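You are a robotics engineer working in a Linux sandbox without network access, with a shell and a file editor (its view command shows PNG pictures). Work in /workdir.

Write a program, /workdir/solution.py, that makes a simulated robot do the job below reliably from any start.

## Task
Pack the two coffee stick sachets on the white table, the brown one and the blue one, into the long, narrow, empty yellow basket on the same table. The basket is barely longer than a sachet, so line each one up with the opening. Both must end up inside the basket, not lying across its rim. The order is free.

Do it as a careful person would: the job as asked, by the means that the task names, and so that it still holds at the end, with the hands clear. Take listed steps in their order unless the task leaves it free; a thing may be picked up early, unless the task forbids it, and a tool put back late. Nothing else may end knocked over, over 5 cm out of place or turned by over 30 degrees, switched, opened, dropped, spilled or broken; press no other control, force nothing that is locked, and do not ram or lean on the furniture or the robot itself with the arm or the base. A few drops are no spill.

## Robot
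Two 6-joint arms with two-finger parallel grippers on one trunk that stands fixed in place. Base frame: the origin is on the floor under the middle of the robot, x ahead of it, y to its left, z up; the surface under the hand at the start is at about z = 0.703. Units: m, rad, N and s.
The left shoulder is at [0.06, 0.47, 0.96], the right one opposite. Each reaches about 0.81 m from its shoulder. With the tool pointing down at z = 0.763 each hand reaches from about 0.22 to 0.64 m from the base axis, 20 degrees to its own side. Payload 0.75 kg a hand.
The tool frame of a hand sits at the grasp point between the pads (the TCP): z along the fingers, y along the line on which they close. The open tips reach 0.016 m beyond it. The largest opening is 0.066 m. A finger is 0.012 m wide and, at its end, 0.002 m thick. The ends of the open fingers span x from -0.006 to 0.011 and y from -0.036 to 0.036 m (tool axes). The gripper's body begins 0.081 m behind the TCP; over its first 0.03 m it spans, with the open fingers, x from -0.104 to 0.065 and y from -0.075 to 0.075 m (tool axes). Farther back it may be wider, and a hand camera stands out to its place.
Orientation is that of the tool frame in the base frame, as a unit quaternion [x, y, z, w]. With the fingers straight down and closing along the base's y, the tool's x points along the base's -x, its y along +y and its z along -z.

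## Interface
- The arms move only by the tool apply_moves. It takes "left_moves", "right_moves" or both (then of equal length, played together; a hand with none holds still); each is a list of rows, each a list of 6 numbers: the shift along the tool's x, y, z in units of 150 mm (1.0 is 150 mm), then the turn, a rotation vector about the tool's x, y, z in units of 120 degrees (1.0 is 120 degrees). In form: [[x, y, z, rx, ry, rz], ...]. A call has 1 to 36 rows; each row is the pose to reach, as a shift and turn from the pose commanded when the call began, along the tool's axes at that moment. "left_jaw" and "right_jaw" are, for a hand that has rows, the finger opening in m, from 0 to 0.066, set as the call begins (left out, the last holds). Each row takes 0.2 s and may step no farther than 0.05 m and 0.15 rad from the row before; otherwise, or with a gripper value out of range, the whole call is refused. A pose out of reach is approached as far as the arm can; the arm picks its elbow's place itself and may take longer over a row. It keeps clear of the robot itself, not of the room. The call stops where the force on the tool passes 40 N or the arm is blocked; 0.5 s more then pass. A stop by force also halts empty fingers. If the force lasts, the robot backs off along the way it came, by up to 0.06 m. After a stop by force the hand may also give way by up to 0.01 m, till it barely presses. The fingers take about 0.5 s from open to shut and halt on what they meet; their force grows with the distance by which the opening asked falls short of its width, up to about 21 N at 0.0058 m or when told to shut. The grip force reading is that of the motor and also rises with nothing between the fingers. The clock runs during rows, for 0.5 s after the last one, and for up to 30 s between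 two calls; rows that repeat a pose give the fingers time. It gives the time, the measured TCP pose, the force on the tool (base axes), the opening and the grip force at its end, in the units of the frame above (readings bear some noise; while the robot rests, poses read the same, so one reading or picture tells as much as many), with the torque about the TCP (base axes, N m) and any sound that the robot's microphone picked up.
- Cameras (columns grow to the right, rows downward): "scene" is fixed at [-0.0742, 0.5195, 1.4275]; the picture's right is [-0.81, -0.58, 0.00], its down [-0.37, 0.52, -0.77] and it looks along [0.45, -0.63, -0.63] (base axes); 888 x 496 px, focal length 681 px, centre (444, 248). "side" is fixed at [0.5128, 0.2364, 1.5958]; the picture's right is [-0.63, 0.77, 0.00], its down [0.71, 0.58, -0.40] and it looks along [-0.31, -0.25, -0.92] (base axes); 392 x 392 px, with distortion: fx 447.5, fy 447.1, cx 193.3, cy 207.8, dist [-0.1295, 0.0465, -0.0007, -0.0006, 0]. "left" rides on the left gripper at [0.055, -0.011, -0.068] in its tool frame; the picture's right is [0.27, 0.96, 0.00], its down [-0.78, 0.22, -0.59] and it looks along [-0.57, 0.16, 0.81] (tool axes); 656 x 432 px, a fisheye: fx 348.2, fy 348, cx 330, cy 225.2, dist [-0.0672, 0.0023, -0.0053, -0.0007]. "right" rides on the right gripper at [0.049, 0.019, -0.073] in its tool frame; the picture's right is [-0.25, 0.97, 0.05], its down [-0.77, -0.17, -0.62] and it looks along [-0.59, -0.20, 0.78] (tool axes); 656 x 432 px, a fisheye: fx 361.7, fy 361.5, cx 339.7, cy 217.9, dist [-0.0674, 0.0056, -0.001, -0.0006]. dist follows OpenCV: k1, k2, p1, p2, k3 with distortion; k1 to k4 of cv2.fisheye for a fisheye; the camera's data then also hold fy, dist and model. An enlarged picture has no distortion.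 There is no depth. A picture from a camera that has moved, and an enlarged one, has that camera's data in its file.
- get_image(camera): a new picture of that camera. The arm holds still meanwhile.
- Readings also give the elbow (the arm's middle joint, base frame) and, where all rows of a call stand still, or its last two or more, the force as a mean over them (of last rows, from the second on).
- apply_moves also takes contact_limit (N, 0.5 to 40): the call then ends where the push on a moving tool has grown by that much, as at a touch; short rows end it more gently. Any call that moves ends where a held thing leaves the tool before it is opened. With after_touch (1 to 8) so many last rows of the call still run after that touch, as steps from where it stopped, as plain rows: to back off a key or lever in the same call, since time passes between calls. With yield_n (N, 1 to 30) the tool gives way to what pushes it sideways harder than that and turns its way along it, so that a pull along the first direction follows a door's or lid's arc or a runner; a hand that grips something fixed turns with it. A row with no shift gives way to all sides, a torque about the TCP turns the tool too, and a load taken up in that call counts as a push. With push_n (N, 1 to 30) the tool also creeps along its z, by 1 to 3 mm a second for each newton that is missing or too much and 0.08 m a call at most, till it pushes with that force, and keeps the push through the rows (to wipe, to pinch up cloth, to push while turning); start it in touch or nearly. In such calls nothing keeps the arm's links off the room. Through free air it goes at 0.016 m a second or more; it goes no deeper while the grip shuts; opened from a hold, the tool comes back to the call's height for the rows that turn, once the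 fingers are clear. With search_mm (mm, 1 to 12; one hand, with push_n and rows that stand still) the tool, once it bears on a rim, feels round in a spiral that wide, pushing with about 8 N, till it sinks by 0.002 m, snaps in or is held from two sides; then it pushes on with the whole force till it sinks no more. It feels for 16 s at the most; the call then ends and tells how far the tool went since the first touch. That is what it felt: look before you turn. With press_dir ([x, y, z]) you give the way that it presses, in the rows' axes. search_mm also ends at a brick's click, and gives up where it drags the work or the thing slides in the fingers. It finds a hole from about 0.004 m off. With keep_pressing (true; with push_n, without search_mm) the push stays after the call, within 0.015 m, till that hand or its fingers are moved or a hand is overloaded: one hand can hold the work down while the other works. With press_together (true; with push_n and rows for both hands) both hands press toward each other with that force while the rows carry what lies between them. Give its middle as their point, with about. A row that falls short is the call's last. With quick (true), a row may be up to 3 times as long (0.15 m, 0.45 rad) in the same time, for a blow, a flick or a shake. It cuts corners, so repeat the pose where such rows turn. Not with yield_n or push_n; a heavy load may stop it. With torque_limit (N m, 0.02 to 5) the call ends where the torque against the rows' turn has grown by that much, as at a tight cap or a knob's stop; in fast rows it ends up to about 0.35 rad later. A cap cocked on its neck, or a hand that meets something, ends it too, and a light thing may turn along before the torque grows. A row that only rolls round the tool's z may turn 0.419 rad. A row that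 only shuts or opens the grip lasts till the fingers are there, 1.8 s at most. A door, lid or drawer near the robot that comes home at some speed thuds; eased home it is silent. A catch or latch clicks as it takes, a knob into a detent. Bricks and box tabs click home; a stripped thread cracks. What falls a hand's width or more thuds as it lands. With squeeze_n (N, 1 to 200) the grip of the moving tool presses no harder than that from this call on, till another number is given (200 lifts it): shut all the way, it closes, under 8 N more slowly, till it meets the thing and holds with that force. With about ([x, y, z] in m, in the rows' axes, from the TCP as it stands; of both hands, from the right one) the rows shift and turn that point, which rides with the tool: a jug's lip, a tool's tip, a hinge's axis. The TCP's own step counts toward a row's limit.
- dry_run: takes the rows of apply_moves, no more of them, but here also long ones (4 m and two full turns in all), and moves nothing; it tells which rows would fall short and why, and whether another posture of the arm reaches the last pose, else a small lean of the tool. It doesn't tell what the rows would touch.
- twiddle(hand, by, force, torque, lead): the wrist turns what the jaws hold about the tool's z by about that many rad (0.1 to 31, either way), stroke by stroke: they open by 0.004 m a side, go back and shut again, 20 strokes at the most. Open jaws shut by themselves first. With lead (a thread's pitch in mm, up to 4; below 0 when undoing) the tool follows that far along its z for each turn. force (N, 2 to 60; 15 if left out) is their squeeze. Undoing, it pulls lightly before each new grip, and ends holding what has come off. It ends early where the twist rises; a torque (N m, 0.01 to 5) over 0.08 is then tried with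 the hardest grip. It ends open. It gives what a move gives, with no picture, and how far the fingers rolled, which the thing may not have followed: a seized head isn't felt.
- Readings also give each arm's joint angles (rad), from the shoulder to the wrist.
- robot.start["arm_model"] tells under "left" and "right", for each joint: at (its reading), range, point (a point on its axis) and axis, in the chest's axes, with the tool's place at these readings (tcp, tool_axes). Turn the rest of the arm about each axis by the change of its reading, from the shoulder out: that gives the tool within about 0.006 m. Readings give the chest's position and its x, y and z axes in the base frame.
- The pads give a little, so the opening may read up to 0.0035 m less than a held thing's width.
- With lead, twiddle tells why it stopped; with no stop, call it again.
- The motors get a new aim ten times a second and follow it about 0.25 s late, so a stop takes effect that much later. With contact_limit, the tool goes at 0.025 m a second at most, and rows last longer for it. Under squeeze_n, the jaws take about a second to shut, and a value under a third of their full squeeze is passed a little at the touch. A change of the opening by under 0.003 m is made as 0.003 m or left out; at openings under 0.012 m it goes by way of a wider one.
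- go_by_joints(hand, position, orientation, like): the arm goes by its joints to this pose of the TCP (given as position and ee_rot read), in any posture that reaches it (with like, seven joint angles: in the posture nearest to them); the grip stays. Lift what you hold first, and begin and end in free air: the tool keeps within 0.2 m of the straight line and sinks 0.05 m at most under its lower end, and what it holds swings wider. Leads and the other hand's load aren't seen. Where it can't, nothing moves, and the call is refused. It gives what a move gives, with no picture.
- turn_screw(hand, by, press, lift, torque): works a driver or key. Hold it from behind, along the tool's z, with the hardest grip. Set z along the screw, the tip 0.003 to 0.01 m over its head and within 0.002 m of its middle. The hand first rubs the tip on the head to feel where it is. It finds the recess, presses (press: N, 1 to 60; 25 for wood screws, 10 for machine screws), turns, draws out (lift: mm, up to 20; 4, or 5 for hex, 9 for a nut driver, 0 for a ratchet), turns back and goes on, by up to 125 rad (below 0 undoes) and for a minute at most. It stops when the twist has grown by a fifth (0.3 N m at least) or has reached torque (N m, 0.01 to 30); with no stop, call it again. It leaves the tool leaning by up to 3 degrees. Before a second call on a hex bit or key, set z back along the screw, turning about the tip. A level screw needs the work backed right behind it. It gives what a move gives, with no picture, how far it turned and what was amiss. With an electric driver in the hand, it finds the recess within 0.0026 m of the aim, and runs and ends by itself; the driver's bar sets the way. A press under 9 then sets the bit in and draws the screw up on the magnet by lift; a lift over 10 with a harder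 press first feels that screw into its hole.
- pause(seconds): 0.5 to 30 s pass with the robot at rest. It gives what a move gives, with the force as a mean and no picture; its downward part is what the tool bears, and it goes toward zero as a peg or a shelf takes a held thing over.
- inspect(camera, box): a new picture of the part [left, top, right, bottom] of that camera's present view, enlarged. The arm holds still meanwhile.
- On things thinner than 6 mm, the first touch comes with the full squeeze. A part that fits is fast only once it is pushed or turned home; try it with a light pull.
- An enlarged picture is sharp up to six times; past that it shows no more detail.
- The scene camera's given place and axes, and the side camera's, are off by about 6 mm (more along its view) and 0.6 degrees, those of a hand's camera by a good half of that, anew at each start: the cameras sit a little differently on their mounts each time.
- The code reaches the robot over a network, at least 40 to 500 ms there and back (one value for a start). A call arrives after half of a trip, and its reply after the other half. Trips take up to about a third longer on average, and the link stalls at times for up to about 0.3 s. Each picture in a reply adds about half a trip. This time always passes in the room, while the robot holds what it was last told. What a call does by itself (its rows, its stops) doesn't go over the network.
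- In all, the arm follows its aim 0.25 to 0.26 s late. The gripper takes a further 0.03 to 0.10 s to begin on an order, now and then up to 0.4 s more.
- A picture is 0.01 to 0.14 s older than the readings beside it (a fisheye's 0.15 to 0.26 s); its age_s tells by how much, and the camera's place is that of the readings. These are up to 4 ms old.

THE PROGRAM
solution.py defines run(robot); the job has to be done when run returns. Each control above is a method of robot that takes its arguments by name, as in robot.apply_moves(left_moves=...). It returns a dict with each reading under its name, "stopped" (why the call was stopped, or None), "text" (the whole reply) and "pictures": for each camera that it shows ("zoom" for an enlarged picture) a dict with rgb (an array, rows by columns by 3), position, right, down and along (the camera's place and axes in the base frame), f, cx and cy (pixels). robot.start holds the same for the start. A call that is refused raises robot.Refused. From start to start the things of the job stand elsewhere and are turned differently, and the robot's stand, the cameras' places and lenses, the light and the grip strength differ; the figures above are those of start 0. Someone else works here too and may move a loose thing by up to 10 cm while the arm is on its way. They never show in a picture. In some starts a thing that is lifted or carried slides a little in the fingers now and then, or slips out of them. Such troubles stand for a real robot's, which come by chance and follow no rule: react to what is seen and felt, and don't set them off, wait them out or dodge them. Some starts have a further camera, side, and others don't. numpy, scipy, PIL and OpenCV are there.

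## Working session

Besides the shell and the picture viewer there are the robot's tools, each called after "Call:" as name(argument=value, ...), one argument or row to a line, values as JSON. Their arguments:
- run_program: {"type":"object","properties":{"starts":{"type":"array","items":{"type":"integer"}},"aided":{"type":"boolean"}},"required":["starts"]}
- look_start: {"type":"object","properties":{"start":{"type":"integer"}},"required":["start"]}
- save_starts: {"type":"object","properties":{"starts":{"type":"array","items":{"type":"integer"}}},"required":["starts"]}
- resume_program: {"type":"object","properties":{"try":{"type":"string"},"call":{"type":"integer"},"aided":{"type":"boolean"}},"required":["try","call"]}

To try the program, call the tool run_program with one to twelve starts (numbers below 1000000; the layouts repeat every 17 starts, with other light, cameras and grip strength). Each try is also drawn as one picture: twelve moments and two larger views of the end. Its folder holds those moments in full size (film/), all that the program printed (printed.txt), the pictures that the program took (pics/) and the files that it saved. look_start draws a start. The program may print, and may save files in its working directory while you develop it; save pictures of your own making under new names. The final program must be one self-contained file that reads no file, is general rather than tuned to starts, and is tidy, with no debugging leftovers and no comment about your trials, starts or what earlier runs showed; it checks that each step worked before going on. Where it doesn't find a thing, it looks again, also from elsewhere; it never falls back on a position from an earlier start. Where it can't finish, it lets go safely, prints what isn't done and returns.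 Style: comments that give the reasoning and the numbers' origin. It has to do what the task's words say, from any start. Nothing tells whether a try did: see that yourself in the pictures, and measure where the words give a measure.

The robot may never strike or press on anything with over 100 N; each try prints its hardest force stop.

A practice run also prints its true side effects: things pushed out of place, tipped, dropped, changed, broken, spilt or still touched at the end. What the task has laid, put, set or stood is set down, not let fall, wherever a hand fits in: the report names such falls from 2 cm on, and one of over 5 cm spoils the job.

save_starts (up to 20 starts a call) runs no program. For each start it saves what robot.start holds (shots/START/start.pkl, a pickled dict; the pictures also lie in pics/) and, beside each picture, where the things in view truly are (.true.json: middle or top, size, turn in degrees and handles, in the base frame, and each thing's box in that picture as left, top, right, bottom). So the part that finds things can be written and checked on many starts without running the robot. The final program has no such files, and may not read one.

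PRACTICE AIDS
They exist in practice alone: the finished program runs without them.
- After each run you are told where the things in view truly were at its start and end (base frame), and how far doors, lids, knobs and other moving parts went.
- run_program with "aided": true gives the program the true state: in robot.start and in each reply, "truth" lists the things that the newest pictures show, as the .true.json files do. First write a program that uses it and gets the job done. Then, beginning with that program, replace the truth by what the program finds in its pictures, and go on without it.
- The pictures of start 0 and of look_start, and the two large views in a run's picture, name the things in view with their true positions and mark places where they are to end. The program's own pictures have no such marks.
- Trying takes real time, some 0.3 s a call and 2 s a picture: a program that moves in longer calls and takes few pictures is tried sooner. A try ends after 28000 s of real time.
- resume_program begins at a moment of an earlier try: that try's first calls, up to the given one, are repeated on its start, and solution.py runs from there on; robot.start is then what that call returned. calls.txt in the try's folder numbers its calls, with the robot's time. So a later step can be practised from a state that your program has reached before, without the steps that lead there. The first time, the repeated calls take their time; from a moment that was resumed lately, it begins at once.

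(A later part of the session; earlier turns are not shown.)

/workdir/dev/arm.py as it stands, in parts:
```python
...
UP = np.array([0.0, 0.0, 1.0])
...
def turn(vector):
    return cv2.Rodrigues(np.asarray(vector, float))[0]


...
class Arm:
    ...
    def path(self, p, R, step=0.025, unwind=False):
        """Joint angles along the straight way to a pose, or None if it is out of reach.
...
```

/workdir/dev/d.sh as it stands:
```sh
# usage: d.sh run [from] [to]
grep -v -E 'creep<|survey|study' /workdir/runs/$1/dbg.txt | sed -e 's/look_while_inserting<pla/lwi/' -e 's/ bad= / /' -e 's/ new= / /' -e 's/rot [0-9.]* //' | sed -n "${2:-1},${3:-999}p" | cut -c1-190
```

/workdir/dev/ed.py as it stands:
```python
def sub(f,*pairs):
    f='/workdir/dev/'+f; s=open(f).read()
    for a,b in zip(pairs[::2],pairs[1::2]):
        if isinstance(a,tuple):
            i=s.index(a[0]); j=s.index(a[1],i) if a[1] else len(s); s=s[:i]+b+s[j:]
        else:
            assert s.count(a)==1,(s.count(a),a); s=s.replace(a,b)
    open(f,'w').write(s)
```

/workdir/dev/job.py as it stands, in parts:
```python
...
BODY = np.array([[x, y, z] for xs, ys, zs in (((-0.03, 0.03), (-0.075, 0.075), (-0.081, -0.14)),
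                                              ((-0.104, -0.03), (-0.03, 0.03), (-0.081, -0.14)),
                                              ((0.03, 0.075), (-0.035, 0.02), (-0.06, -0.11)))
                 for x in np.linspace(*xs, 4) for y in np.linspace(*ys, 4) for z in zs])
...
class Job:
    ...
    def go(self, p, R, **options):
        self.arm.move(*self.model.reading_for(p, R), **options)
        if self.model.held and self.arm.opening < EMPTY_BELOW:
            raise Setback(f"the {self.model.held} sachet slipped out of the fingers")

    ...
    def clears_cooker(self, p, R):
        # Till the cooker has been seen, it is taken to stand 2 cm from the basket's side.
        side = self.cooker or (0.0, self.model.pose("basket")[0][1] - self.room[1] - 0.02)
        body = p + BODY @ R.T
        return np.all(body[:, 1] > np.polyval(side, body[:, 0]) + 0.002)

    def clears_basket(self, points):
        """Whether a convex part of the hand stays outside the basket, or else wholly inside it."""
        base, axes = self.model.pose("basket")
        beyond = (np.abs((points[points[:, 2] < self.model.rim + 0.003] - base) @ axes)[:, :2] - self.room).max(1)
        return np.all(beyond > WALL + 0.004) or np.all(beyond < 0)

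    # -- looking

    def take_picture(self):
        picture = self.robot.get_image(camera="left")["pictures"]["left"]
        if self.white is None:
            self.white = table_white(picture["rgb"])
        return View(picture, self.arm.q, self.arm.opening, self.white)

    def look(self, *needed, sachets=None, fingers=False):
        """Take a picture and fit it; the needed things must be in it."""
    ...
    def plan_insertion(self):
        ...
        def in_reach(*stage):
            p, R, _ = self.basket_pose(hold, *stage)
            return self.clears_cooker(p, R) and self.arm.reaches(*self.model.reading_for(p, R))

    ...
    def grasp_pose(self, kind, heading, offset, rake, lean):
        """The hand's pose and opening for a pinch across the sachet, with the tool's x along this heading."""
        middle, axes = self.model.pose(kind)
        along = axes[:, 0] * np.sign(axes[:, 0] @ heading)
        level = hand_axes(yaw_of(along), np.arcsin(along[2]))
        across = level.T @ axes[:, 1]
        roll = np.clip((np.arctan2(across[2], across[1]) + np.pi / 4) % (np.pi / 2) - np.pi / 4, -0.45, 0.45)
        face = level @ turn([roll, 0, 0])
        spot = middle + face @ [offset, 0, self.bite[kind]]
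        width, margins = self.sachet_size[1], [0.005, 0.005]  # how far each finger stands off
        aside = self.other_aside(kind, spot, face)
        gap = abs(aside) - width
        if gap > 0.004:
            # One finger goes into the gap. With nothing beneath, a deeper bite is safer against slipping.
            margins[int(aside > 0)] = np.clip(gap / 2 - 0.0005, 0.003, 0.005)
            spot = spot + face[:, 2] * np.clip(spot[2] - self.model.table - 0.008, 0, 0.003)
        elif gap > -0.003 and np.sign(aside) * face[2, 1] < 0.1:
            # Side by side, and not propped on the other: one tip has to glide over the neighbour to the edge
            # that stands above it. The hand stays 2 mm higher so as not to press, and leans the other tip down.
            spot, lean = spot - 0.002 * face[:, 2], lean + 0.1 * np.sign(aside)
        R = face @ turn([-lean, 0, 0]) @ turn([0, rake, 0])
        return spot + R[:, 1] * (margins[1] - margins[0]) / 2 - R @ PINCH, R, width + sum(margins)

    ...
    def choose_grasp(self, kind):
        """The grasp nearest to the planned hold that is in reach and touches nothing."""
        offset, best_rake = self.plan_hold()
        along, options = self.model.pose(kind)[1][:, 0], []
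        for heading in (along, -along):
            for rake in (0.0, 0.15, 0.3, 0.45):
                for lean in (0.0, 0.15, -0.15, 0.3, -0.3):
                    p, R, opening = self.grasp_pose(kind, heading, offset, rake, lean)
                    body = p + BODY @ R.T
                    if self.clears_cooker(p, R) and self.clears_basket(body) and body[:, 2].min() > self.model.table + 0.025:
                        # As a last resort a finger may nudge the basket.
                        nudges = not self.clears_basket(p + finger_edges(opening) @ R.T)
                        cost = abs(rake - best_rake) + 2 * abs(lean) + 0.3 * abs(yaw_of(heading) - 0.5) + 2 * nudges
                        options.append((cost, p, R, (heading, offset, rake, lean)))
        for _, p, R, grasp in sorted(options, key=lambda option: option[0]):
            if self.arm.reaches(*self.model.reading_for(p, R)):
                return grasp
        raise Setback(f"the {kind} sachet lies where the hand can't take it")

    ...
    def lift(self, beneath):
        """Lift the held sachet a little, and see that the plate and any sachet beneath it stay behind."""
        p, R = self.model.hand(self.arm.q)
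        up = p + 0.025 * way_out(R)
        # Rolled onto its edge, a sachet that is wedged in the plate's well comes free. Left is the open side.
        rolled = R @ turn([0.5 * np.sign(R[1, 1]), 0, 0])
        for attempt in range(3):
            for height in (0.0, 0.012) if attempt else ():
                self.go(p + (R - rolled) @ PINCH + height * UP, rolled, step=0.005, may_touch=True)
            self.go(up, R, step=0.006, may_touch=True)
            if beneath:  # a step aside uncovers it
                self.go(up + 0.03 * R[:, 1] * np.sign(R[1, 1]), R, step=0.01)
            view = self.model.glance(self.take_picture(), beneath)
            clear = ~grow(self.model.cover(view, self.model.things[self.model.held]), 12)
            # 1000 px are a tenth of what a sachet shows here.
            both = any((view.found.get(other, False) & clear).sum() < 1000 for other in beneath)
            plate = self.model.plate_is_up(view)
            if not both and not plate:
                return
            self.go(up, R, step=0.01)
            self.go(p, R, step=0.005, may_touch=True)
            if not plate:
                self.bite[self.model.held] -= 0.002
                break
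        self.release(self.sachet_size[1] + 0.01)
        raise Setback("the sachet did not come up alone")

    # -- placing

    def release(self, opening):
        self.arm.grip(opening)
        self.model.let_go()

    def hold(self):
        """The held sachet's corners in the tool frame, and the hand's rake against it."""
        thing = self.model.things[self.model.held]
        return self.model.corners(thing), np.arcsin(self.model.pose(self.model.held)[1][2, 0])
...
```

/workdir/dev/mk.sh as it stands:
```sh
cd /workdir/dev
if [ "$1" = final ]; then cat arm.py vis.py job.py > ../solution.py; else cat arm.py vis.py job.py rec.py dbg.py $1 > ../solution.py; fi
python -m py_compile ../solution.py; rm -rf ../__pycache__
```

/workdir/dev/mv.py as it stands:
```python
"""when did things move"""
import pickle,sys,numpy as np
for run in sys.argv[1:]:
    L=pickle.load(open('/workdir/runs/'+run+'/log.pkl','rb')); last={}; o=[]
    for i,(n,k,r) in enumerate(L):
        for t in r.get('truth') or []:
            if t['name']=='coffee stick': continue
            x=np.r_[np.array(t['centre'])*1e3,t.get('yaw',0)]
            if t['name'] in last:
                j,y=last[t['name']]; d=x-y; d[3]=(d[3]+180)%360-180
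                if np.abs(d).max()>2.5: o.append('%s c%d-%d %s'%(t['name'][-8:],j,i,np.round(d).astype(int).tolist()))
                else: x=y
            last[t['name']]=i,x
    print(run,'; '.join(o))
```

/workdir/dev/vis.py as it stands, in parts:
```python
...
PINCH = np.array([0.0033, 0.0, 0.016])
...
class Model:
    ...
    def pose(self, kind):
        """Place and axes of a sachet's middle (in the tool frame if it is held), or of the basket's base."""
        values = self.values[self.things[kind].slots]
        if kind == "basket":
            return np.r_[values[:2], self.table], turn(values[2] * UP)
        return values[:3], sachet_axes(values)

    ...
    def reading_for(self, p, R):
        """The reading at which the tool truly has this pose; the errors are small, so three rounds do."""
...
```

```bash
cd /workdir && python dev/mv.py 016_start15 016_start32 016_start6 016_start23; sh dev/d.sh 016_start15 1 120 | grep -v -E 'PACKED|lwi' | sed -e 's/fit=[a-z,]* //' | cut -c1-150 | head -42
```

```text
016_start15 ue plate c36-37 [1, 4, 0, -1]; w basket c59-60 [0, 3, 1, 1]; ue plate c83-84 [-2, -1, 23, 0]; ue plate c86-87 [1, -3, -23, 0]; ue plate c87-88 [0, 3, 71, 0]; ue plate c89-90 [17, -142, 45, 12]; ue plate c91-92 [-129, 253, 137, 1]; ue plate c97-98 [196, -275, -170, 13]; ue plate c100-101 [-65, 17, 35, -14]; ue plate c102-103 [-75, 90, 165, -1]; ue plate c104-105 [-51, 48, 7, 0]; ue plate c106-107 [50, 33, -47, 0]; ue plate c108-109 [-52, 84, 9, 0]; ue plate c114-115 [67, -77, -252, -3]; w basket c130-131 [0, 4, -1, 1]
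016_start32 ue plate c79-80 [0, -1, 22, -1]; ue plate c82-83 [2, -1, -21, 0]; ue plate c83-84 [-1, 0, 68, 0]; ue plate c85-86 [43, -133, 64, 11]; ue plate c87-88 [-151, 246, 127, 2]; w basket c93-94 [2, -4, 0, 0]; ue plate c93-94 [191, -273, -179, 9]; ue plate c96-97 [-38, 27, 49, -12]; ue plate c98-99 [-102, 78, 165, 1]; ue plate c100-101 [-51, 50, -1, 0]; ue plate c102-103 [50, 30, -49, -1]; ue plate c104-105 [-51, 89, 9, 0]; ue plate c110-111 [195, -277, -171, 10]; ue plate c113-114 [-41, 29, 50, -14]; w basket c115-116 [18, -16, 0, -11]; ue plate c115-116 [-9, 68, -133, 7]
016_start6 ue plate c37-38 [1, 3, 0, 0]; ue plate c63-64 [-1, 3, 0, 0]; ue plate c88-89 [1, -3, 0, 0]
016_start23 
V1 c11 check_basket br 432 98 19 -0.20 0.01 -0.04 bl 435 117 15 -0.21 0.02 -0.01 true 438 96 15 t13;442 117 10 t0
   grip 20.0 -> 20.4 0.0
GRASP brown 0.98 -0.20 0.00 (0.015, 0.15, 0.0) cpu 0.1 L 109.3 wall 45/67
   grip 30.5 -> 30.0 0.0
V7 c30 pick br 428 89 15 -0.21 -0.00 -0.13 bl 433 109 10 -0.21 0.00 -0.02 true 438 96 15 t13;442 117 10 t0
V8 c33 pick br 428 89 15 -0.20 -0.00 -0.16 bl 433 109 10 -0.21 0.00 -0.01 true 438 96 15 t13;442 117 10 t0
   go pick z 30.5 err 0.4 1.5 -0.2 q 0.86 0.74 -2.48 w 30.0 
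   grip 0.0 -> 18.7 5.7
   grip 0.0 -> 18.7 6.2
   go lift<pick z 54.9 err -0.7 1.0 -4.8 q 0.82 0.78 -2.49 w 18.7 
   plate ratio 1.00
V9 c40 pick held -10.9 0.2 12.3 | 0.00 -0.17 0.00 rel -25.6 172.3 75.5 true -26.7 175.1 78.0 tilt 3 dyaw -26 B 505 -58 702 t0
   plan lean 0.55 0.35@38 0.15@32 0.05@38 wall 46/67 cpu 0.1
V10 c46 place held -10.5 0.5 11.9 | 0.00 -0.17 0.00 rel 19.6 3.4 102.6 true 20.1 2.4 102.0 tilt 37 dyaw -12 B 505 -58 702 t0
   plan lean 0.60 0.35@38 0.10@38 0.05@38 wall 44/67 cpu 0.0
   go place z 61.7 err 0.5 0.4 -0.1 q 1.14 0.52 -1.99 w 18.7 
   go place z 58.7 err -0.0 0.6 0.2 q 1.18 0.58 -2.04 w 18.7 
V12 c57 place held -10.6 0.5 12.0 | 0.00 -0.17 0.00 rel 0.5 -12.6 48.7 true 0.5 -15.5 46.0 tilt 35 dyaw -1 B 505 -58 702 t0 R4/0.8
   grip 24.5 -> 24.8 0.1
V13 c63 check_basket br 501 -77 14 0.19 -0.15 0.04 bl 434 108 10 -0.22 0.00 0.02 true 509 -67 7 t0;442 119 9 t0
GRASP blue 0.98 -0.21 0.00 (0.015, 0.15, 0.0) cpu 0.1 L 109.4 wall 70/72
   grip 30.5 -> 30.7 0.1
V17 c76 pick bl 433 108 10 -0.21 -0.00 -0.02 true 509 -67 7 t0;442 119 9 t0
V18 c80 pick bl 433 108 10 -0.21 -0.00 -0.02 true 509 -67 7 t0;442 119 9 t0
   go pick z 23.3 err 0.2 -0.7 0.9 q 0.86 0.73 -2.48 w 30.7 
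   grip 0.0 -> 19.9 9.1
   grip 0.0 -> 19.9 8.9
   go lift<pick z 49.8 err -1.7 0.1 -2.4 q 0.81 0.79 -2.49 w 19.9 
   plate ratio 1.28
   go lift<pick z 24.8 err -0.8 -1.4 0.3 q 0.86 0.73 -2.48 w 19.9 
SETBACK a pose is out of the arm's reach
   go lift<pick z 22.7 err -2.7 -8.8 2.5 q 0.86 0.73 -2.48 w 19.9 
V19 c91  bad=pl held -12.6 -0.1 12.8 | 0.01 -0.15 0.00 rel -37.2 42.6 126.7 true -38.3 39.8 126.0 tilt 20 dyaw -15 B 505 -53 703 t0
   plan lean 0.55 0.35@39 0.20@28 0.15@30 wall 69/72 cpu 0.1
   go travel<place z 115.8 err 0.9 4.1 -5.4 q 1.00 0.50 -1.76 w 19.9 
V21 c99 place bad=pl held -12.8 0.1 12.4 | 0.00 -0.15 0.01 rel 21.9 4.1 95.2 true 21.4 2.8 95.0 tilt 34 dyaw -12 B 505 -54 702 t0
SETBACK no clear sight of the basket
V22 c102  bad=pl held -12.6 -0.1 12.5 | 0.00 -0.16 0.02 rel -36.7 37.1 129.7 true -37.3 35.4 130.0 tilt 20 dyaw -14 B 505 -54 702 t0
   plan lean 0.55 0.35@39 0.20@28 0.15@30 wall 69/71 cpu 0.1
   go travel<place z 115.5 err -0.1 5.0 -11.0 q 1.01 0.50 -1.75 w 19.1 
V27 c116 place held -12.8 0.5 14.1 | 0.01 -0.12 0.03 rel 20.2 3.5 88.6 true 21.4 2.7 87.0 tilt 37 dyaw -12 B 505 -54 702 t0
   plan lean 0.55 0.35@39 0.20@28 0.15@30 wall 70/71 cpu 0.0
```

```bash
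cd /workdir && for r in 016_start6 016_start23 016_start32; do sh dev/d.sh $r 1 60 | grep -E 'pick|SETB|grip 0.0|GRASP' | sed -e 's/fit=[a-z,]* //' | cut -c1-140 | awk '/^V/{v=$0;next}{if(v)print v;v="";if($0!=l)print;l=$0}' | head -22; echo; done
```

```text
GRASP brown 1.00 0.04 -0.01 (0.015, 0.0, 0.0) cpu 0.2 L 108.0 wall 60/64
V8 c34 pick br 473 148 12 3.18 -0.01 0.16 bl 473 169 9 0.04 0.01 -0.03 true 472 144 12 t12;471 165 9 t0
   go pick z 27.4 err 0.2 0.1 1.4 q 0.93 0.93 -2.51 w 30.2 
   grip 0.0 -> 15.1 6.1
   grip 0.0 -> 15.1 6.0
SETBACK the fingers did not close on the brown sachet alone
GRASP brown 1.00 0.04 -0.01 (0.015, 0.0, 0.0) cpu 0.1 L 108.9 wall 60/64
   go travel<pick z 91.9 err -2.4 1.0 -7.2 q 0.81 1.05 -2.48 w 65.9 
   go travel<pick z 76.3 err 1.9 -1.8 7.3 q 0.81 1.02 -2.49 w 65.9 
V14 c59 pick br 473 149 12 3.19 -0.01 0.16 bl 473 170 9 0.05 0.01 -0.06 true 472 148 11 t12;471 169 9 t0
   go pick z 26.0 err 0.3 -0.1 3.1 q 0.92 0.92 -2.51 w 30.2 
   grip 0.0 -> 15.5 5.1
   grip 0.0 -> 15.5 5.0
SETBACK the fingers did not close on the brown sachet alone
GRASP brown 0.99 0.10 0.02 (0.015, 0.0, 0.0) cpu 0.2 L 108.7 wall 64/64
V21 c87 pick bad=ba new=br,bl br 473 154 9 0.09 0.03 -0.13 bl 472 175 9 0.09 0.01 0.02 true 472 152 11 t12;470 173 9 t0
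   go pick z 22.1 err 1.4 0.3 5.8 q 0.94 0.97 -2.47 w 30.2 
   grip 0.0 -> 18.7 6.1
   grip 0.0 -> 18.7 5.5
   go lift<pick z 53.1 err -1.2 1.2 0.7 q 0.89 1.00 -2.48 w 18.7 
V22 c94 pick held -11.5 0.3 16.6 | 0.00 -0.02 -0.00 rel 26.6 155.3 84.8 true 28.0 157.6 88.0 tilt 1 dyaw 7 B 441 -5 693 t0
GRASP blue 0.99 0.10 -0.01 (0.015, 0.0, 0.0) cpu 0.1 L 108.2 wall 64/64

GRASP brown 1.00 0.04 -0.00 (0.015, 0.0, 0.0) cpu 0.2 L 108.3 wall 53/64
V8 c33 pick br 474 147 12 0.04 -0.00 -0.14 bl 473 168 9 0.03 0.01 -0.01 true 472 144 12 t12;471 165 9 t0
   go pick z 27.9 err -0.6 -0.3 0.9 q 0.95 0.98 -2.49 w 30.7 
   grip 0.0 -> 17.3 7.6
   grip 0.0 -> 17.3 7.4
SETBACK the brown sachet slipped out of the fingers
   go lift<pick z 53.2 err -2.5 0.4 -1.5 q 0.89 1.00 -2.50 w 0.0 
GRASP brown 1.00 0.04 0.00 (0.015, 0.0, 0.0) cpu 0.2 L 109.3 wall 62/64
V14 c58 pick br 474 148 12 0.04 -0.00 -0.07 bl 474 169 10 0.04 0.00 -0.03 true 471 147 11 t12;470 168 9 t0
   go pick z 27.8 err -1.4 -0.1 0.1 q 0.97 1.03 -2.44 w 30.3 
   grip 0.0 -> 19.2 5.8
   grip 0.0 -> 19.2 6.4
   go lift<pick z 52.9 err -1.9 1.6 -6.2 q 0.93 1.07 -2.43 w 19.2 
   go rise<pick z 95.6 err -2.0 1.8 -6.1 q 0.86 1.17 -2.43 w 19.2 
V15 c65 pick held -9.7 0.5 16.6 | 0.00 -0.04 -0.03 rel 25.0 152.0 73.1 true 23.3 152.8 75.0 tilt 9 dyaw 6 B 441 -5 693 t0
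GRASP blue 1.00 0.05 -0.01 (0.015, 0.0, 0.0) cpu 0.1 L 108.7 wall 62/63
V24 c104 pick bl 474 169 9 0.05 0.01 -0.01 true 441 -18 8 t0;471 167 9 t0
   go pick z 23.3 err 2.6 -2.1 1.7 q 0.93 0.95 -2.49 w 29.8 
   grip 0.0 -> 18.6 6.4
   grip 0.0 -> 18.6 6.8
   go lift<pick z 49.5 err -1.1 0.2 -3.4 q 0.89 1.00 -2.49 w 18.6 

GRASP brown 0.98 -0.20 0.01 (0.015, 0.3, 0.0) cpu 0.1 L 109.8 wall 54/67
V8 c32 pick br 429 89 15 -0.20 -0.01 -0.14 bl 433 109 10 -0.20 0.01 -0.00 true 438 96 15 t13;442 117 10 t0
   go pick z 29.3 err -0.3 -1.3 1.2 q 0.82 0.56 -2.25 w 30.7 
   grip 0.0 -> 18.5 6.3
   grip 0.0 -> 18.5 6.7
   go lift<pick z 54.3 err -0.6 0.3 0.6 q 0.76 0.60 -2.28 w 18.7 
V9 c39 pick held -10.1 0.3 11.2 | 0.01 -0.34 -0.01 rel -27.4 169.4 80.9 true -28.1 169.3 83.0 tilt 4 dyaw -25 B 505 -58 702 t0
GRASP blue 0.98 -0.20 0.00 (0.015, 0.15, 0.0) cpu 0.1 L 109.5 wall 65/67
V18 c76 pick bl 433 108 9 -0.21 -0.00 0.02 true 511 -74 7 t0;441 116 9 t2
   go pick z 22.6 err -0.4 -0.1 0.5 q 0.88 0.78 -2.43 w 30.2 
   grip 0.0 -> 20.3 5.0
   grip 0.0 -> 20.3 4.7
   go lift<pick z 47.9 err -0.6 -0.7 -2.6 q 0.83 0.83 -2.45 w 20.3 
   go lift<pick z 22.9 err 1.6 -1.7 1.3 q 0.88 0.78 -2.43 w 20.3 
SETBACK a pose is out of the arm's reach
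   go lift<pick z 21.1 err -0.2 -9.2 3.1 q 0.88 0.78 -2.43 w 20.3 
SETBACK no clear sight of the basket
SETBACK held like this, the sachet can't be got into the basket
SETBACK the basket is out of the arm's reach
```

```bash
cd /workdir && cat > /tmp/e4.py <<'E'
import sys; sys.path.insert(0,'dev')
from ed import sub
sub('job.py',
'''    # -- looking
''','''    def has_room(self, p, R):
        """Whether the hand's body keeps off the cooker, the basket and the plate's rim, which is 22 mm high."""
        body = p + BODY @ R.T
        return self.clears_cooker(p, R) and self.clears_basket(body) and body[:, 2].min() > self.model.table + 0.025

    def reaches(self, p, R):
        return self.arm.reaches(*self.model.reading_for(p, R))

    # -- looking
''',
'''                    body = p + BODY @ R.T
                    if self.clears_cooker(p, R) and self.clears_basket(body) and body[:, 2].min() > self.model.table + 0.025:
''','''                    if self.has_room(p, R):
''',
"            if self.arm.reaches(*self.model.reading_for(p, R)):\n                return grasp","            if self.reaches(p, R):\n                return grasp",
"self.clears_cooker(p, R) and self.arm.reaches(*self.model.reading_for(p, R))","self.clears_cooker(p, R) and self.reaches(p, R)",
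('            # Side by side, and not propped','        R = face @ turn([-lean'),
'''            # Side by side, and not propped on the other: one tip has to glide over the neighbour and can
            # only catch the upper edge, so the hand leans to bring the other tip lower.
            lean += 0.15 * np.sign(aside)
''',
('        # Rolled onto its edge, a sachet','            self.go(up, R, step=0.006'),
'''        for attempt in range(3):
            if attempt:
                self.unwedge(p, R)
''',
'''    # -- placing
''','''    def unwedge(self, p, R):
        """A sachet's ends can stick in the plate's well; it comes free when it is rolled onto one edge."""
        for angle in np.sign(R[1, 1]) * np.array([0.5, -0.5, 0.35, -0.35]):  # to the open left side first
            rolled = R @ turn(angle * self.model.pose(self.model.held)[1][:, 0])
            place = p + (R - rolled) @ PINCH
            if self.has_room(place, rolled) and self.reaches(place, rolled):
                self.go(place, rolled, may_touch=True)
                self.go(place + 0.012 * UP, rolled, step=0.005, may_touch=True)
                return

    # -- placing
''')
E
python /tmp/e4.py && sh dev/mk.sh
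```

```text
(no output)
```

Call:
run_program(
  starts=[15,32,40,7,9],
  aided=true,
)

```text
start 15: the program ran to its end; ended at 186 s after 141 calls; force stops 0; side effects: none; picture: runs/017_start15/film.png
truly, at the start (base frame, m): coffee stick middle [0.438, 0.096, 0.717], turned -101.0 degrees; yellow basket middle [0.505, -0.058, 0.73], turned -166.0 degrees; coffee stick middle [0.442, 0.117, 0.712], turned -101.0 degrees; green noodle cooker cook key middle [0.457, -0.177, 0.962], slid to -0.0 (shut 0.0, open 0.003); green noodle cooker water key middle [0.457, -0.232, 0.962], slid to -0.0 (shut 0.0, open 0.003); green noodle cooker stop key middle [0.457, -0.287, 0.962], slid to -0.0 (shut 0.0, open 0.003); green noodle cooker middle [0.477, -0.232, 0.831], turned -90.0 degrees; blue plate middle [0.441, 0.115, 0.713], turned 169.0 degrees; green noodle cooker tank middle [0.623, -0.232, 0.85], turned -90.0 degrees; bowl lid carton middle [0.711, 0.081, 1.075], turned 180.0 degrees; napkin box middle [0.72, 0.081, 0.839], turned 180.0 degrees; bag with spare napkins middle [0.67, 0.074, 1.277]; kettle switch middle [0.484, -0.516, 0.976], turned to 0.0 degrees (shut 0.0, open 14.0); electric kettle middle [0.559, -0.496, 1.029], turned -165.0 degrees
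truly, at the end (base frame, m): coffee stick middle [0.511, -0.065, 0.71], turned -71.0 degrees; yellow basket middle [0.509, -0.054, 0.73], turned -165.0 degrees; coffee stick middle [0.515, -0.075, 0.717], turned -75.0 degrees; green noodle cooker water key middle [0.457, -0.232, 0.962], slid to -0.0 (shut 0.0, open 0.003); green noodle cooker stop key middle [0.457, -0.287, 0.962], slid to -0.0 (shut 0.0, open 0.003); green noodle cooker cook key middle [0.457, -0.177, 0.962], slid to -0.0 (shut 0.0, open 0.003); blue plate middle [0.444, 0.116, 0.713], turned 167.0 degrees; green noodle cooker middle [0.477, -0.232, 0.831], turned -90.0 degrees; kettle switch middle [0.484, -0.516, 0.976], turned to 0.0 degrees (shut 0.0, open 14.0); bowl lid carton middle [0.711, 0.081, 1.075], turned 180.0 degrees; napkin box middle [0.72, 0.081, 0.839], turned 180.0 degrees; electric kettle middle [0.559, -0.496, 1.029], turned -165.0 degrees; kettle lid middle [0.581, -0.491, 1.108], turned to -0.0 degrees (shut 0.0, open 82.0)
truly, parts that move: green noodle cooker cook key slides from 0 (shut) to 3 (open) mm: -0 at the start, -0 to -0 on the way, -0 at the end; green noodle cooker water key slides from 0 (shut) to 3 (open) mm: -0 at the start, -0 to -0 on the way, -0 at the end; green noodle cooker stop key slides from 0 (shut) to 3 (open) mm: -0 at the start, -0 to -0 on the way, -0 at the end; kettle switch turns from 0 (shut) to 14 (open) degrees: 0 at the start, 0 to 0 on the way, 0 at the end; kettle lid turns from 0 (shut) to 82 (open) degrees: -0 at the start, -0 to -0 on the way, -0 at the end
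Setback: the brown sachet did not go all the way in.
Both sachets lie in the basket.

start 32: the program ran to its end; ended at 184 s after 136 calls; force stops 0; side effects: none; picture: runs/017_start32/film.png
truly, at the start (base frame, m): coffee stick middle [0.438, 0.096, 0.717], turned -101.0 degrees; yellow basket middle [0.505, -0.058, 0.73], turned -166.0 degrees; coffee stick middle [0.442, 0.117, 0.712], turned -101.0 degrees; green noodle cooker cook key middle [0.457, -0.177, 0.962], slid to -0.0 (shut 0.0, open 0.003); green noodle cooker water key middle [0.457, -0.232, 0.962], slid to -0.0 (shut 0.0, open 0.003); green noodle cooker stop key middle [0.457, -0.287, 0.962], slid to -0.0 (shut 0.0, open 0.003); green noodle cooker middle [0.477, -0.232, 0.831], turned -90.0 degrees; blue plate middle [0.441, 0.115, 0.713], turned 169.0 degrees; green noodle cooker tank middle [0.623, -0.232, 0.85], turned -90.0 degrees; bowl lid carton middle [0.711, 0.081, 1.075], turned 180.0 degrees; bag with spare napkins middle [0.67, 0.074, 1.277]; napkin box middle [0.72, 0.081, 0.839], turned 180.0 degrees; blackout curtain middle [0.43, 0.62, 1.229], its own corners [[0.87, 0.616, 0.052], [0.024, 0.62, 0.047], [-0.014, 0.62, 2.412], [0.833, 0.62, 2.419]], 1% lying open
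truly, at the end (base frame, m): coffee stick middle [0.51, -0.07, 0.71], turned -69.0 degrees; yellow basket middle [0.507, -0.057, 0.73], turned -165.0 degrees; coffee stick middle [0.511, -0.071, 0.717], turned -78.0 degrees; green noodle cooker water key middle [0.457, -0.232, 0.962], slid to -0.0 (shut 0.0, open 0.003); green noodle cooker stop key middle [0.457, -0.287, 0.962], slid to -0.0 (shut 0.0, open 0.003); green noodle cooker cook key middle [0.457, -0.177, 0.962], slid to -0.0 (shut 0.0, open 0.003); blue plate middle [0.443, 0.113, 0.713], turned 166.0 degrees; kettle switch middle [0.484, -0.516, 0.976], turned to 0.0 degrees (shut 0.0, open 14.0); green noodle cooker middle [0.477, -0.232, 0.831], turned -90.0 degrees; bowl lid carton middle [0.711, 0.081, 1.075], turned 180.0 degrees; napkin box middle [0.72, 0.081, 0.839], turned 180.0 degrees; electric kettle middle [0.559, -0.496, 1.029], turned -165.0 degrees; kettle lid middle [0.581, -0.491, 1.108], turned to -0.0 degrees (shut 0.0, open 82.0)
truly, parts that move: green noodle cooker cook key slides from 0 (shut) to 3 (open) mm: -0 at the start, -0 to -0 on the way, -0 at the end; green noodle cooker water key slides from 0 (shut) to 3 (open) mm: -0 at the start, -0 to -0 on the way, -0 at the end; green noodle cooker stop key slides from 0 (shut) to 3 (open) mm: -0 at the start, -0 to -0 on the way, -0 at the end; kettle switch turns from 0 (shut) to 14 (open) degrees: 0 at the start, 0 to 0 on the way, 0 at the end; kettle lid turns from 0 (shut) to 82 (open) degrees: -0 at the start, -0 to -0 on the way, -0 at the end
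Setback: no clear sight of the brown sachet.
Both sachets lie in the basket.

start 40: the program ran to its end; ended at 124 s after 109 calls; force stops 0; side effects: none; picture: runs/017_start40/film.png
truly, at the start (base frame, m): coffee stick middle [0.472, 0.144, 0.705], turned -87.0 degrees; yellow basket middle [0.441, -0.005, 0.721], turned -2.0 degrees; coffee stick middle [0.471, 0.165, 0.702], turned -88.0 degrees; green noodle cooker cook key middle [0.509, -0.117, 0.953], slid to -0.0 (shut 0.0, open 0.003); green noodle cooker water key middle [0.512, -0.172, 0.953], slid to -0.0 (shut 0.0, open 0.003); green noodle cooker stop key middle [0.515, -0.227, 0.953], slid to -0.0 (shut 0.0, open 0.003); green noodle cooker middle [0.532, -0.171, 0.822], turned -87.0 degrees; blue plate middle [0.471, 0.157, 0.704], turned -177.0 degrees; green noodle cooker tank middle [0.677, -0.163, 0.841], turned -87.0 degrees; bowl lid carton middle [0.747, 0.154, 1.067], turned -177.0 degrees; napkin box middle [0.756, 0.154, 0.83], turned -177.0 degrees
truly, at the end (base frame, m): coffee stick middle [0.439, -0.013, 0.701], turned -91.0 degrees; yellow basket middle [0.441, -0.005, 0.721], turned -2.0 degrees; coffee stick middle [0.44, -0.016, 0.708], turned -91.0 degrees; blue plate middle [0.471, 0.157, 0.704], turned -178.0 degrees; green noodle cooker stop key middle [0.515, -0.227, 0.953], slid to -0.0 (shut 0.0, open 0.003); green noodle cooker water key middle [0.512, -0.172, 0.953], slid to -0.0 (shut 0.0, open 0.003); green noodle cooker cook key middle [0.509, -0.117, 0.953], slid to -0.0 (shut 0.0, open 0.003); kettle switch middle [0.554, -0.455, 0.967], turned to 0.0 degrees (shut 0.0, open 14.0); bowl lid carton middle [0.747, 0.154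, 1.067], turned -177.0 degrees
truly, parts that move: green noodle cooker cook key slides from 0 (shut) to 3 (open) mm: -0 at the start, -0 to -0 on the way, -0 at the end; green noodle cooker water key slides from 0 (shut) to 3 (open) mm: -0 at the start, -0 to -0 on the way, -0 at the end; green noodle cooker stop key slides from 0 (shut) to 3 (open) mm: -0 at the start, -0 to -0 on the way, -0 at the end; kettle switch turns from 0 (shut) to 14 (open) degrees: 0 at the start, 0 to 0 on the way, 0 at the end
Both sachets lie in the basket.

start 7: the program ran to its end; ended at 193 s after 121 calls; force stops 0; side effects: none; picture: runs/017_start7/film.png
truly, at the start (base frame, m): coffee stick middle [0.434, 0.095, 0.725], turned 99.0 degrees; yellow basket middle [0.413, -0.016, 0.736], turned -10.0 degrees; coffee stick middle [0.425, 0.149, 0.725], turned 99.0 degrees; green noodle cooker cook key middle [0.452, -0.152, 0.967], slid to -0.0 (shut 0.0, open 0.003); green noodle cooker water key middle [0.449, -0.207, 0.967], slid to -0.0 (shut 0.0, open 0.003); green noodle cooker stop key middle [0.446, -0.262, 0.967], slid to -0.0 (shut 0.0, open 0.003); green noodle cooker middle [0.469, -0.208, 0.835], turned -93.0 degrees; blue plate middle [0.429, 0.122, 0.716], turned -171.0 degrees; green noodle cooker tank middle [0.615, -0.216, 0.854], turned -93.0 degrees; bowl lid carton middle [0.717, 0.092, 1.091], turned 177.0 degrees; napkin box middle [0.727, 0.091, 0.851], turned 177.0 degrees; paper cup carton middle [0.762, -0.231, 0.975], turned -93.0 degrees
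truly, at the end (base frame, m): coffee stick middle [0.408, -0.015, 0.714], turned 80.0 degrees; yellow basket middle [0.41, -0.01, 0.736], turned -12.0 degrees; coffee stick middle [0.41, -0.016, 0.722], turned 79.0 degrees; green noodle cooker stop key middle [0.446, -0.262, 0.967], slid to -0.0 (shut 0.0, open 0.003); green noodle cooker water key middle [0.449, -0.207, 0.967], slid to -0.0 (shut 0.0, open 0.003); green noodle cooker cook key middle [0.452, -0.152, 0.967], slid to -0.0 (shut 0.0, open 0.003); blue plate middle [0.429, 0.122, 0.716], turned -171.0 degrees; kettle switch middle [0.461, -0.493, 0.981], turned to 0.0 degrees (shut 0.0, open 14.0); green noodle cooker middle [0.469, -0.208, 0.835], turned -93.0 degrees; electric kettle middle [0.538, -0.476, 1.034], turned -168.0 degrees; kettle lid middle [0.56, -0.472, 1.112], turned to -0.0 degrees (shut 0.0, open 82.0); black tea box middle [0.432, -0.583, 0.956], turned -176.0 degrees; bowl lid carton middle [0.717, 0.092, 1.091], turned 177.0 degrees; kettle base middle [0.563, -0.471, 0.954], turned -168.0 degrees; napkin box middle [0.727, 0.091, 0.851], turned 177.0 degrees
truly, parts that move: green noodle cooker cook key slides from 0 (shut) to 3 (open) mm: -0 at the start, -0 to -0 on the way, -0 at the end; green noodle cooker water key slides from 0 (shut) to 3 (open) mm: -0 at the start, -0 to -0 on the way, -0 at the end; green noodle cooker stop key slides from 0 (shut) to 3 (open) mm: -0 at the start, -0 to -0 on the way, -0 at the end; kettle switch turns from 0 (shut) to 14 (open) degrees: 0 at the start, 0 to 0 on the way, 0 at the end; kettle lid turns from 0 (shut) to 82 (open) degrees: -0 at the start, -0 to -0 on the way, -0 at the end
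Both sachets lie in the basket.

start 9: the program ran to its end; ended at 128 s after 112 calls; force stops 0; side effects: none; picture: runs/017_start9/film.png
truly, at the start (base frame, m): coffee stick middle [0.376, 0.26, 0.725], turned 82.0 degrees; yellow basket middle [0.421, 0.071, 0.739], turned 9.0 degrees; coffee stick middle [0.362, 0.249, 0.733], turned -48.0 degrees; green noodle cooker cook key middle [0.439, -0.052, 0.97], slid to -0.0 (shut 0.0, open 0.003); green noodle cooker water key middle [0.446, -0.106, 0.97], slid to -0.0 (shut 0.0, open 0.003); green noodle cooker stop key middle [0.452, -0.161, 0.97], slid to -0.0 (shut 0.0, open 0.003); green noodle cooker middle [0.466, -0.104, 0.838], turned -83.0 degrees; blue plate middle [0.375, 0.253, 0.72], turned 172.0 degrees; blackout curtain middle [0.321, 0.736, 1.236], its own corners [[0.758, 0.784, 0.059], [-0.083, 0.689, 0.054], [-0.12, 0.685, 2.419], [0.721, 0.782, 2.426]], 1% lying open; green noodle cooker tank middle [0.611, -0.087, 0.857], turned -83.0 degrees; bowl lid carton middle [0.661, 0.233, 1.101], turned -173.0 degrees; bulk barley tea box middle [0.346, 0.476, 0.569], turned -83.0 degrees; napkin box middle [0.671, 0.234, 0.857], turned -173.0 degrees
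truly, at the end (base frame, m): coffee stick middle [0.422, 0.064, 0.726], turned 100.0 degrees; yellow basket middle [0.42, 0.072, 0.739], turned 9.0 degrees; coffee stick middle [0.423, 0.059, 0.718], turned -80.0 degrees; blue plate middle [0.375, 0.253, 0.72], turned 172.0 degrees; green noodle cooker cook key middle [0.439, -0.052, 0.97], slid to -0.0 (shut 0.0, open 0.003); green noodle cooker stop key middle [0.452, -0.161, 0.97], slid to -0.0 (shut 0.0, open 0.003); green noodle cooker water key middle [0.446, -0.106, 0.97], slid to -0.0 (shut 0.0, open 0.003); kettle switch middle [0.505, -0.386, 0.984], turned to 0.0 degrees (shut 0.0, open 14.0); bowl lid carton middle [0.661, 0.233, 1.101], turned -173.0 degrees; napkin box middle [0.671, 0.234, 0.857], turned -173.0 degrees; green noodle cooker middle [0.466, -0.104, 0.838], turned -83.0 degrees; black tea box middle [0.492, -0.486, 0.96], turned -176.0 degrees; electric kettle middle [0.578, -0.357, 1.037], turned -158.0 degrees; kettle lid middle [0.599, -0.349, 1.115], turned to -0.0 degrees (shut 0.0, open 82.0); kettle base middle [0.602, -0.348, 0.957], turned -158.0 degrees; green noodle cooker tank middle [0.611, -0.087, 0.857], turned -83.0 degrees
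truly, parts that move: green noodle cooker cook key slides from 0 (shut) to 3 (open) mm: -0 at the start, -0 to -0 on the way, -0 at the end; green noodle cooker water key slides from 0 (shut) to 3 (open) mm: -0 at the start, -0 to -0 on the way, -0 at the end; green noodle cooker stop key slides from 0 (shut) to 3 (open) mm: -0 at the start, -0 to -0 on the way, -0 at the end; kettle switch turns from 0 (shut) to 14 (open) degrees: 0 at the start, 0 to 0 on the way, 0 at the end; kettle lid turns from 0 (shut) to 82 (open) degrees: -0 at the start, -0 to -0 on the way, -0 at the end
Both sachets lie in the basket.
```

```bash
cd /workdir && python dev/mv.py 017_start15 017_start32 017_start7; for r in 017_start15 017_start32; do sh dev/d.sh $r | grep -B6 -A1 SETB | sed -e 's/fit=[a-z,]* //' | cut -c1-160; echo; done; grep -h 'plate ratio' runs/017*/dbg.txt | tr -d '\n' | sed 's/ *plate ratio//g'
```

```text
017_start15 w basket c61-62 [3, 1, 0, 1]; ue plate c106-107 [-2, 3, 18, -1]; ue plate c109-110 [3, -1, -18, 0]; ue plate c112-113 [3, 0, 0, 0]; ue plate c113-114 [-2, 2, 4, 1]; ue plate c114-115 [1, -3, -4, -2]; w basket c138-139 [1, 3, 0, 0]
017_start32 ue plate c100-101 [1, 3, 21, -1]; ue plate c103-104 [0, -1, -21, 0]; ue plate c107-108 [1, -4, 1, -2]
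017_start7 w basket c114-115 [-2, 3, 1, -1]; w basket c115-116 [-1, 3, -1, -1]
   plan lean 0.55 0.35@39 0.20@28 0.15@30 wall 48/67 cpu 0.0
V11 c56 lwi held -11.7 0.5 15.1 | 0.01 -0.08 -0.03 rel -0.9 -3.1 68.9 true 1.0 -4.4 68.0 tilt 43 dyaw -13 B 505 -58 702 t0 R83/0.8
V12 c58 lwi held -11.7 0.5 15.1 | 0.01 -0.08 -0.03 rel -2.9 0.3 62.3 true -1.2 -0.7 60.0 tilt 43 dyaw -12 B 505 -58 702 t0 R68/0.8
   go place z 60.1 err 1.3 0.9 -1.6 q 1.17 0.59 -2.04 w 19.1 
   go place z 59.2 err 3.4 -1.1 6.7 q 1.20 0.66 -2.08 w 19.1 
V13 c61 place held -11.7 0.5 15.1 | 0.01 -0.08 -0.03 rel 2.0 -15.1 51.0 true 2.4 -16.0 47.0 tilt 37 dyaw -5 B 507 -58 703 t0 R8/0.8
SETBACK the brown sachet did not go all the way in
V14 c65  held -12.0 0.4 18.4 | 0.01 0.03 -0.03 rel -34.4 45.4 126.3 true -35.2 45.6 126.0 tilt 33 dyaw -18 B 508 -57 703 t0

   plan lean 0.55 0.35@39 0.10@38 0.05@38 wall 53/67 cpu 0.1
V10 c46 place held -9.5 0.7 10.3 | 0.00 -0.35 -0.01 rel 21.6 2.7 98.8 true 21.5 4.2 99.0 tilt 41 dyaw -14 B 505 -58 702 t0
   plan lean 0.55 0.35@39 0.05@40 wall 53/67 cpu 0.0
V11 c54 lwi held -9.4 0.6 10.3 | 0.00 -0.35 -0.03 rel -0.4 -0.8 65.7 true -0.2 -1.0 66.0 tilt 43 dyaw -15 B 505 -58 702 t0 R112/0.9
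   go place z 61.3 err 2.6 -0.1 2.2 q 1.15 0.53 -1.62 w 19.0 
V12 c56 place bad=br held -9.4 0.7 10.3 | 0.00 -0.35 -0.01 rel 2.0 -11.9 53.2 true 3.0 -13.1 49.0 tilt 35 dyaw -1 B 505 -58 703 t0
SETBACK no clear sight of the brown sachet
V13 c60  held -9.7 0.5 13.3 | 0.02 -0.16 -0.01 rel -9.3 38.7 142.9 true -9.0 40.1 143.0 tilt 23 dyaw -16 B 506 -58 703 t0

 1.00 1.22 1.00 1.00 1.26 1.00 1.00 1.00 1.00 1.00 1.00 1.00
```

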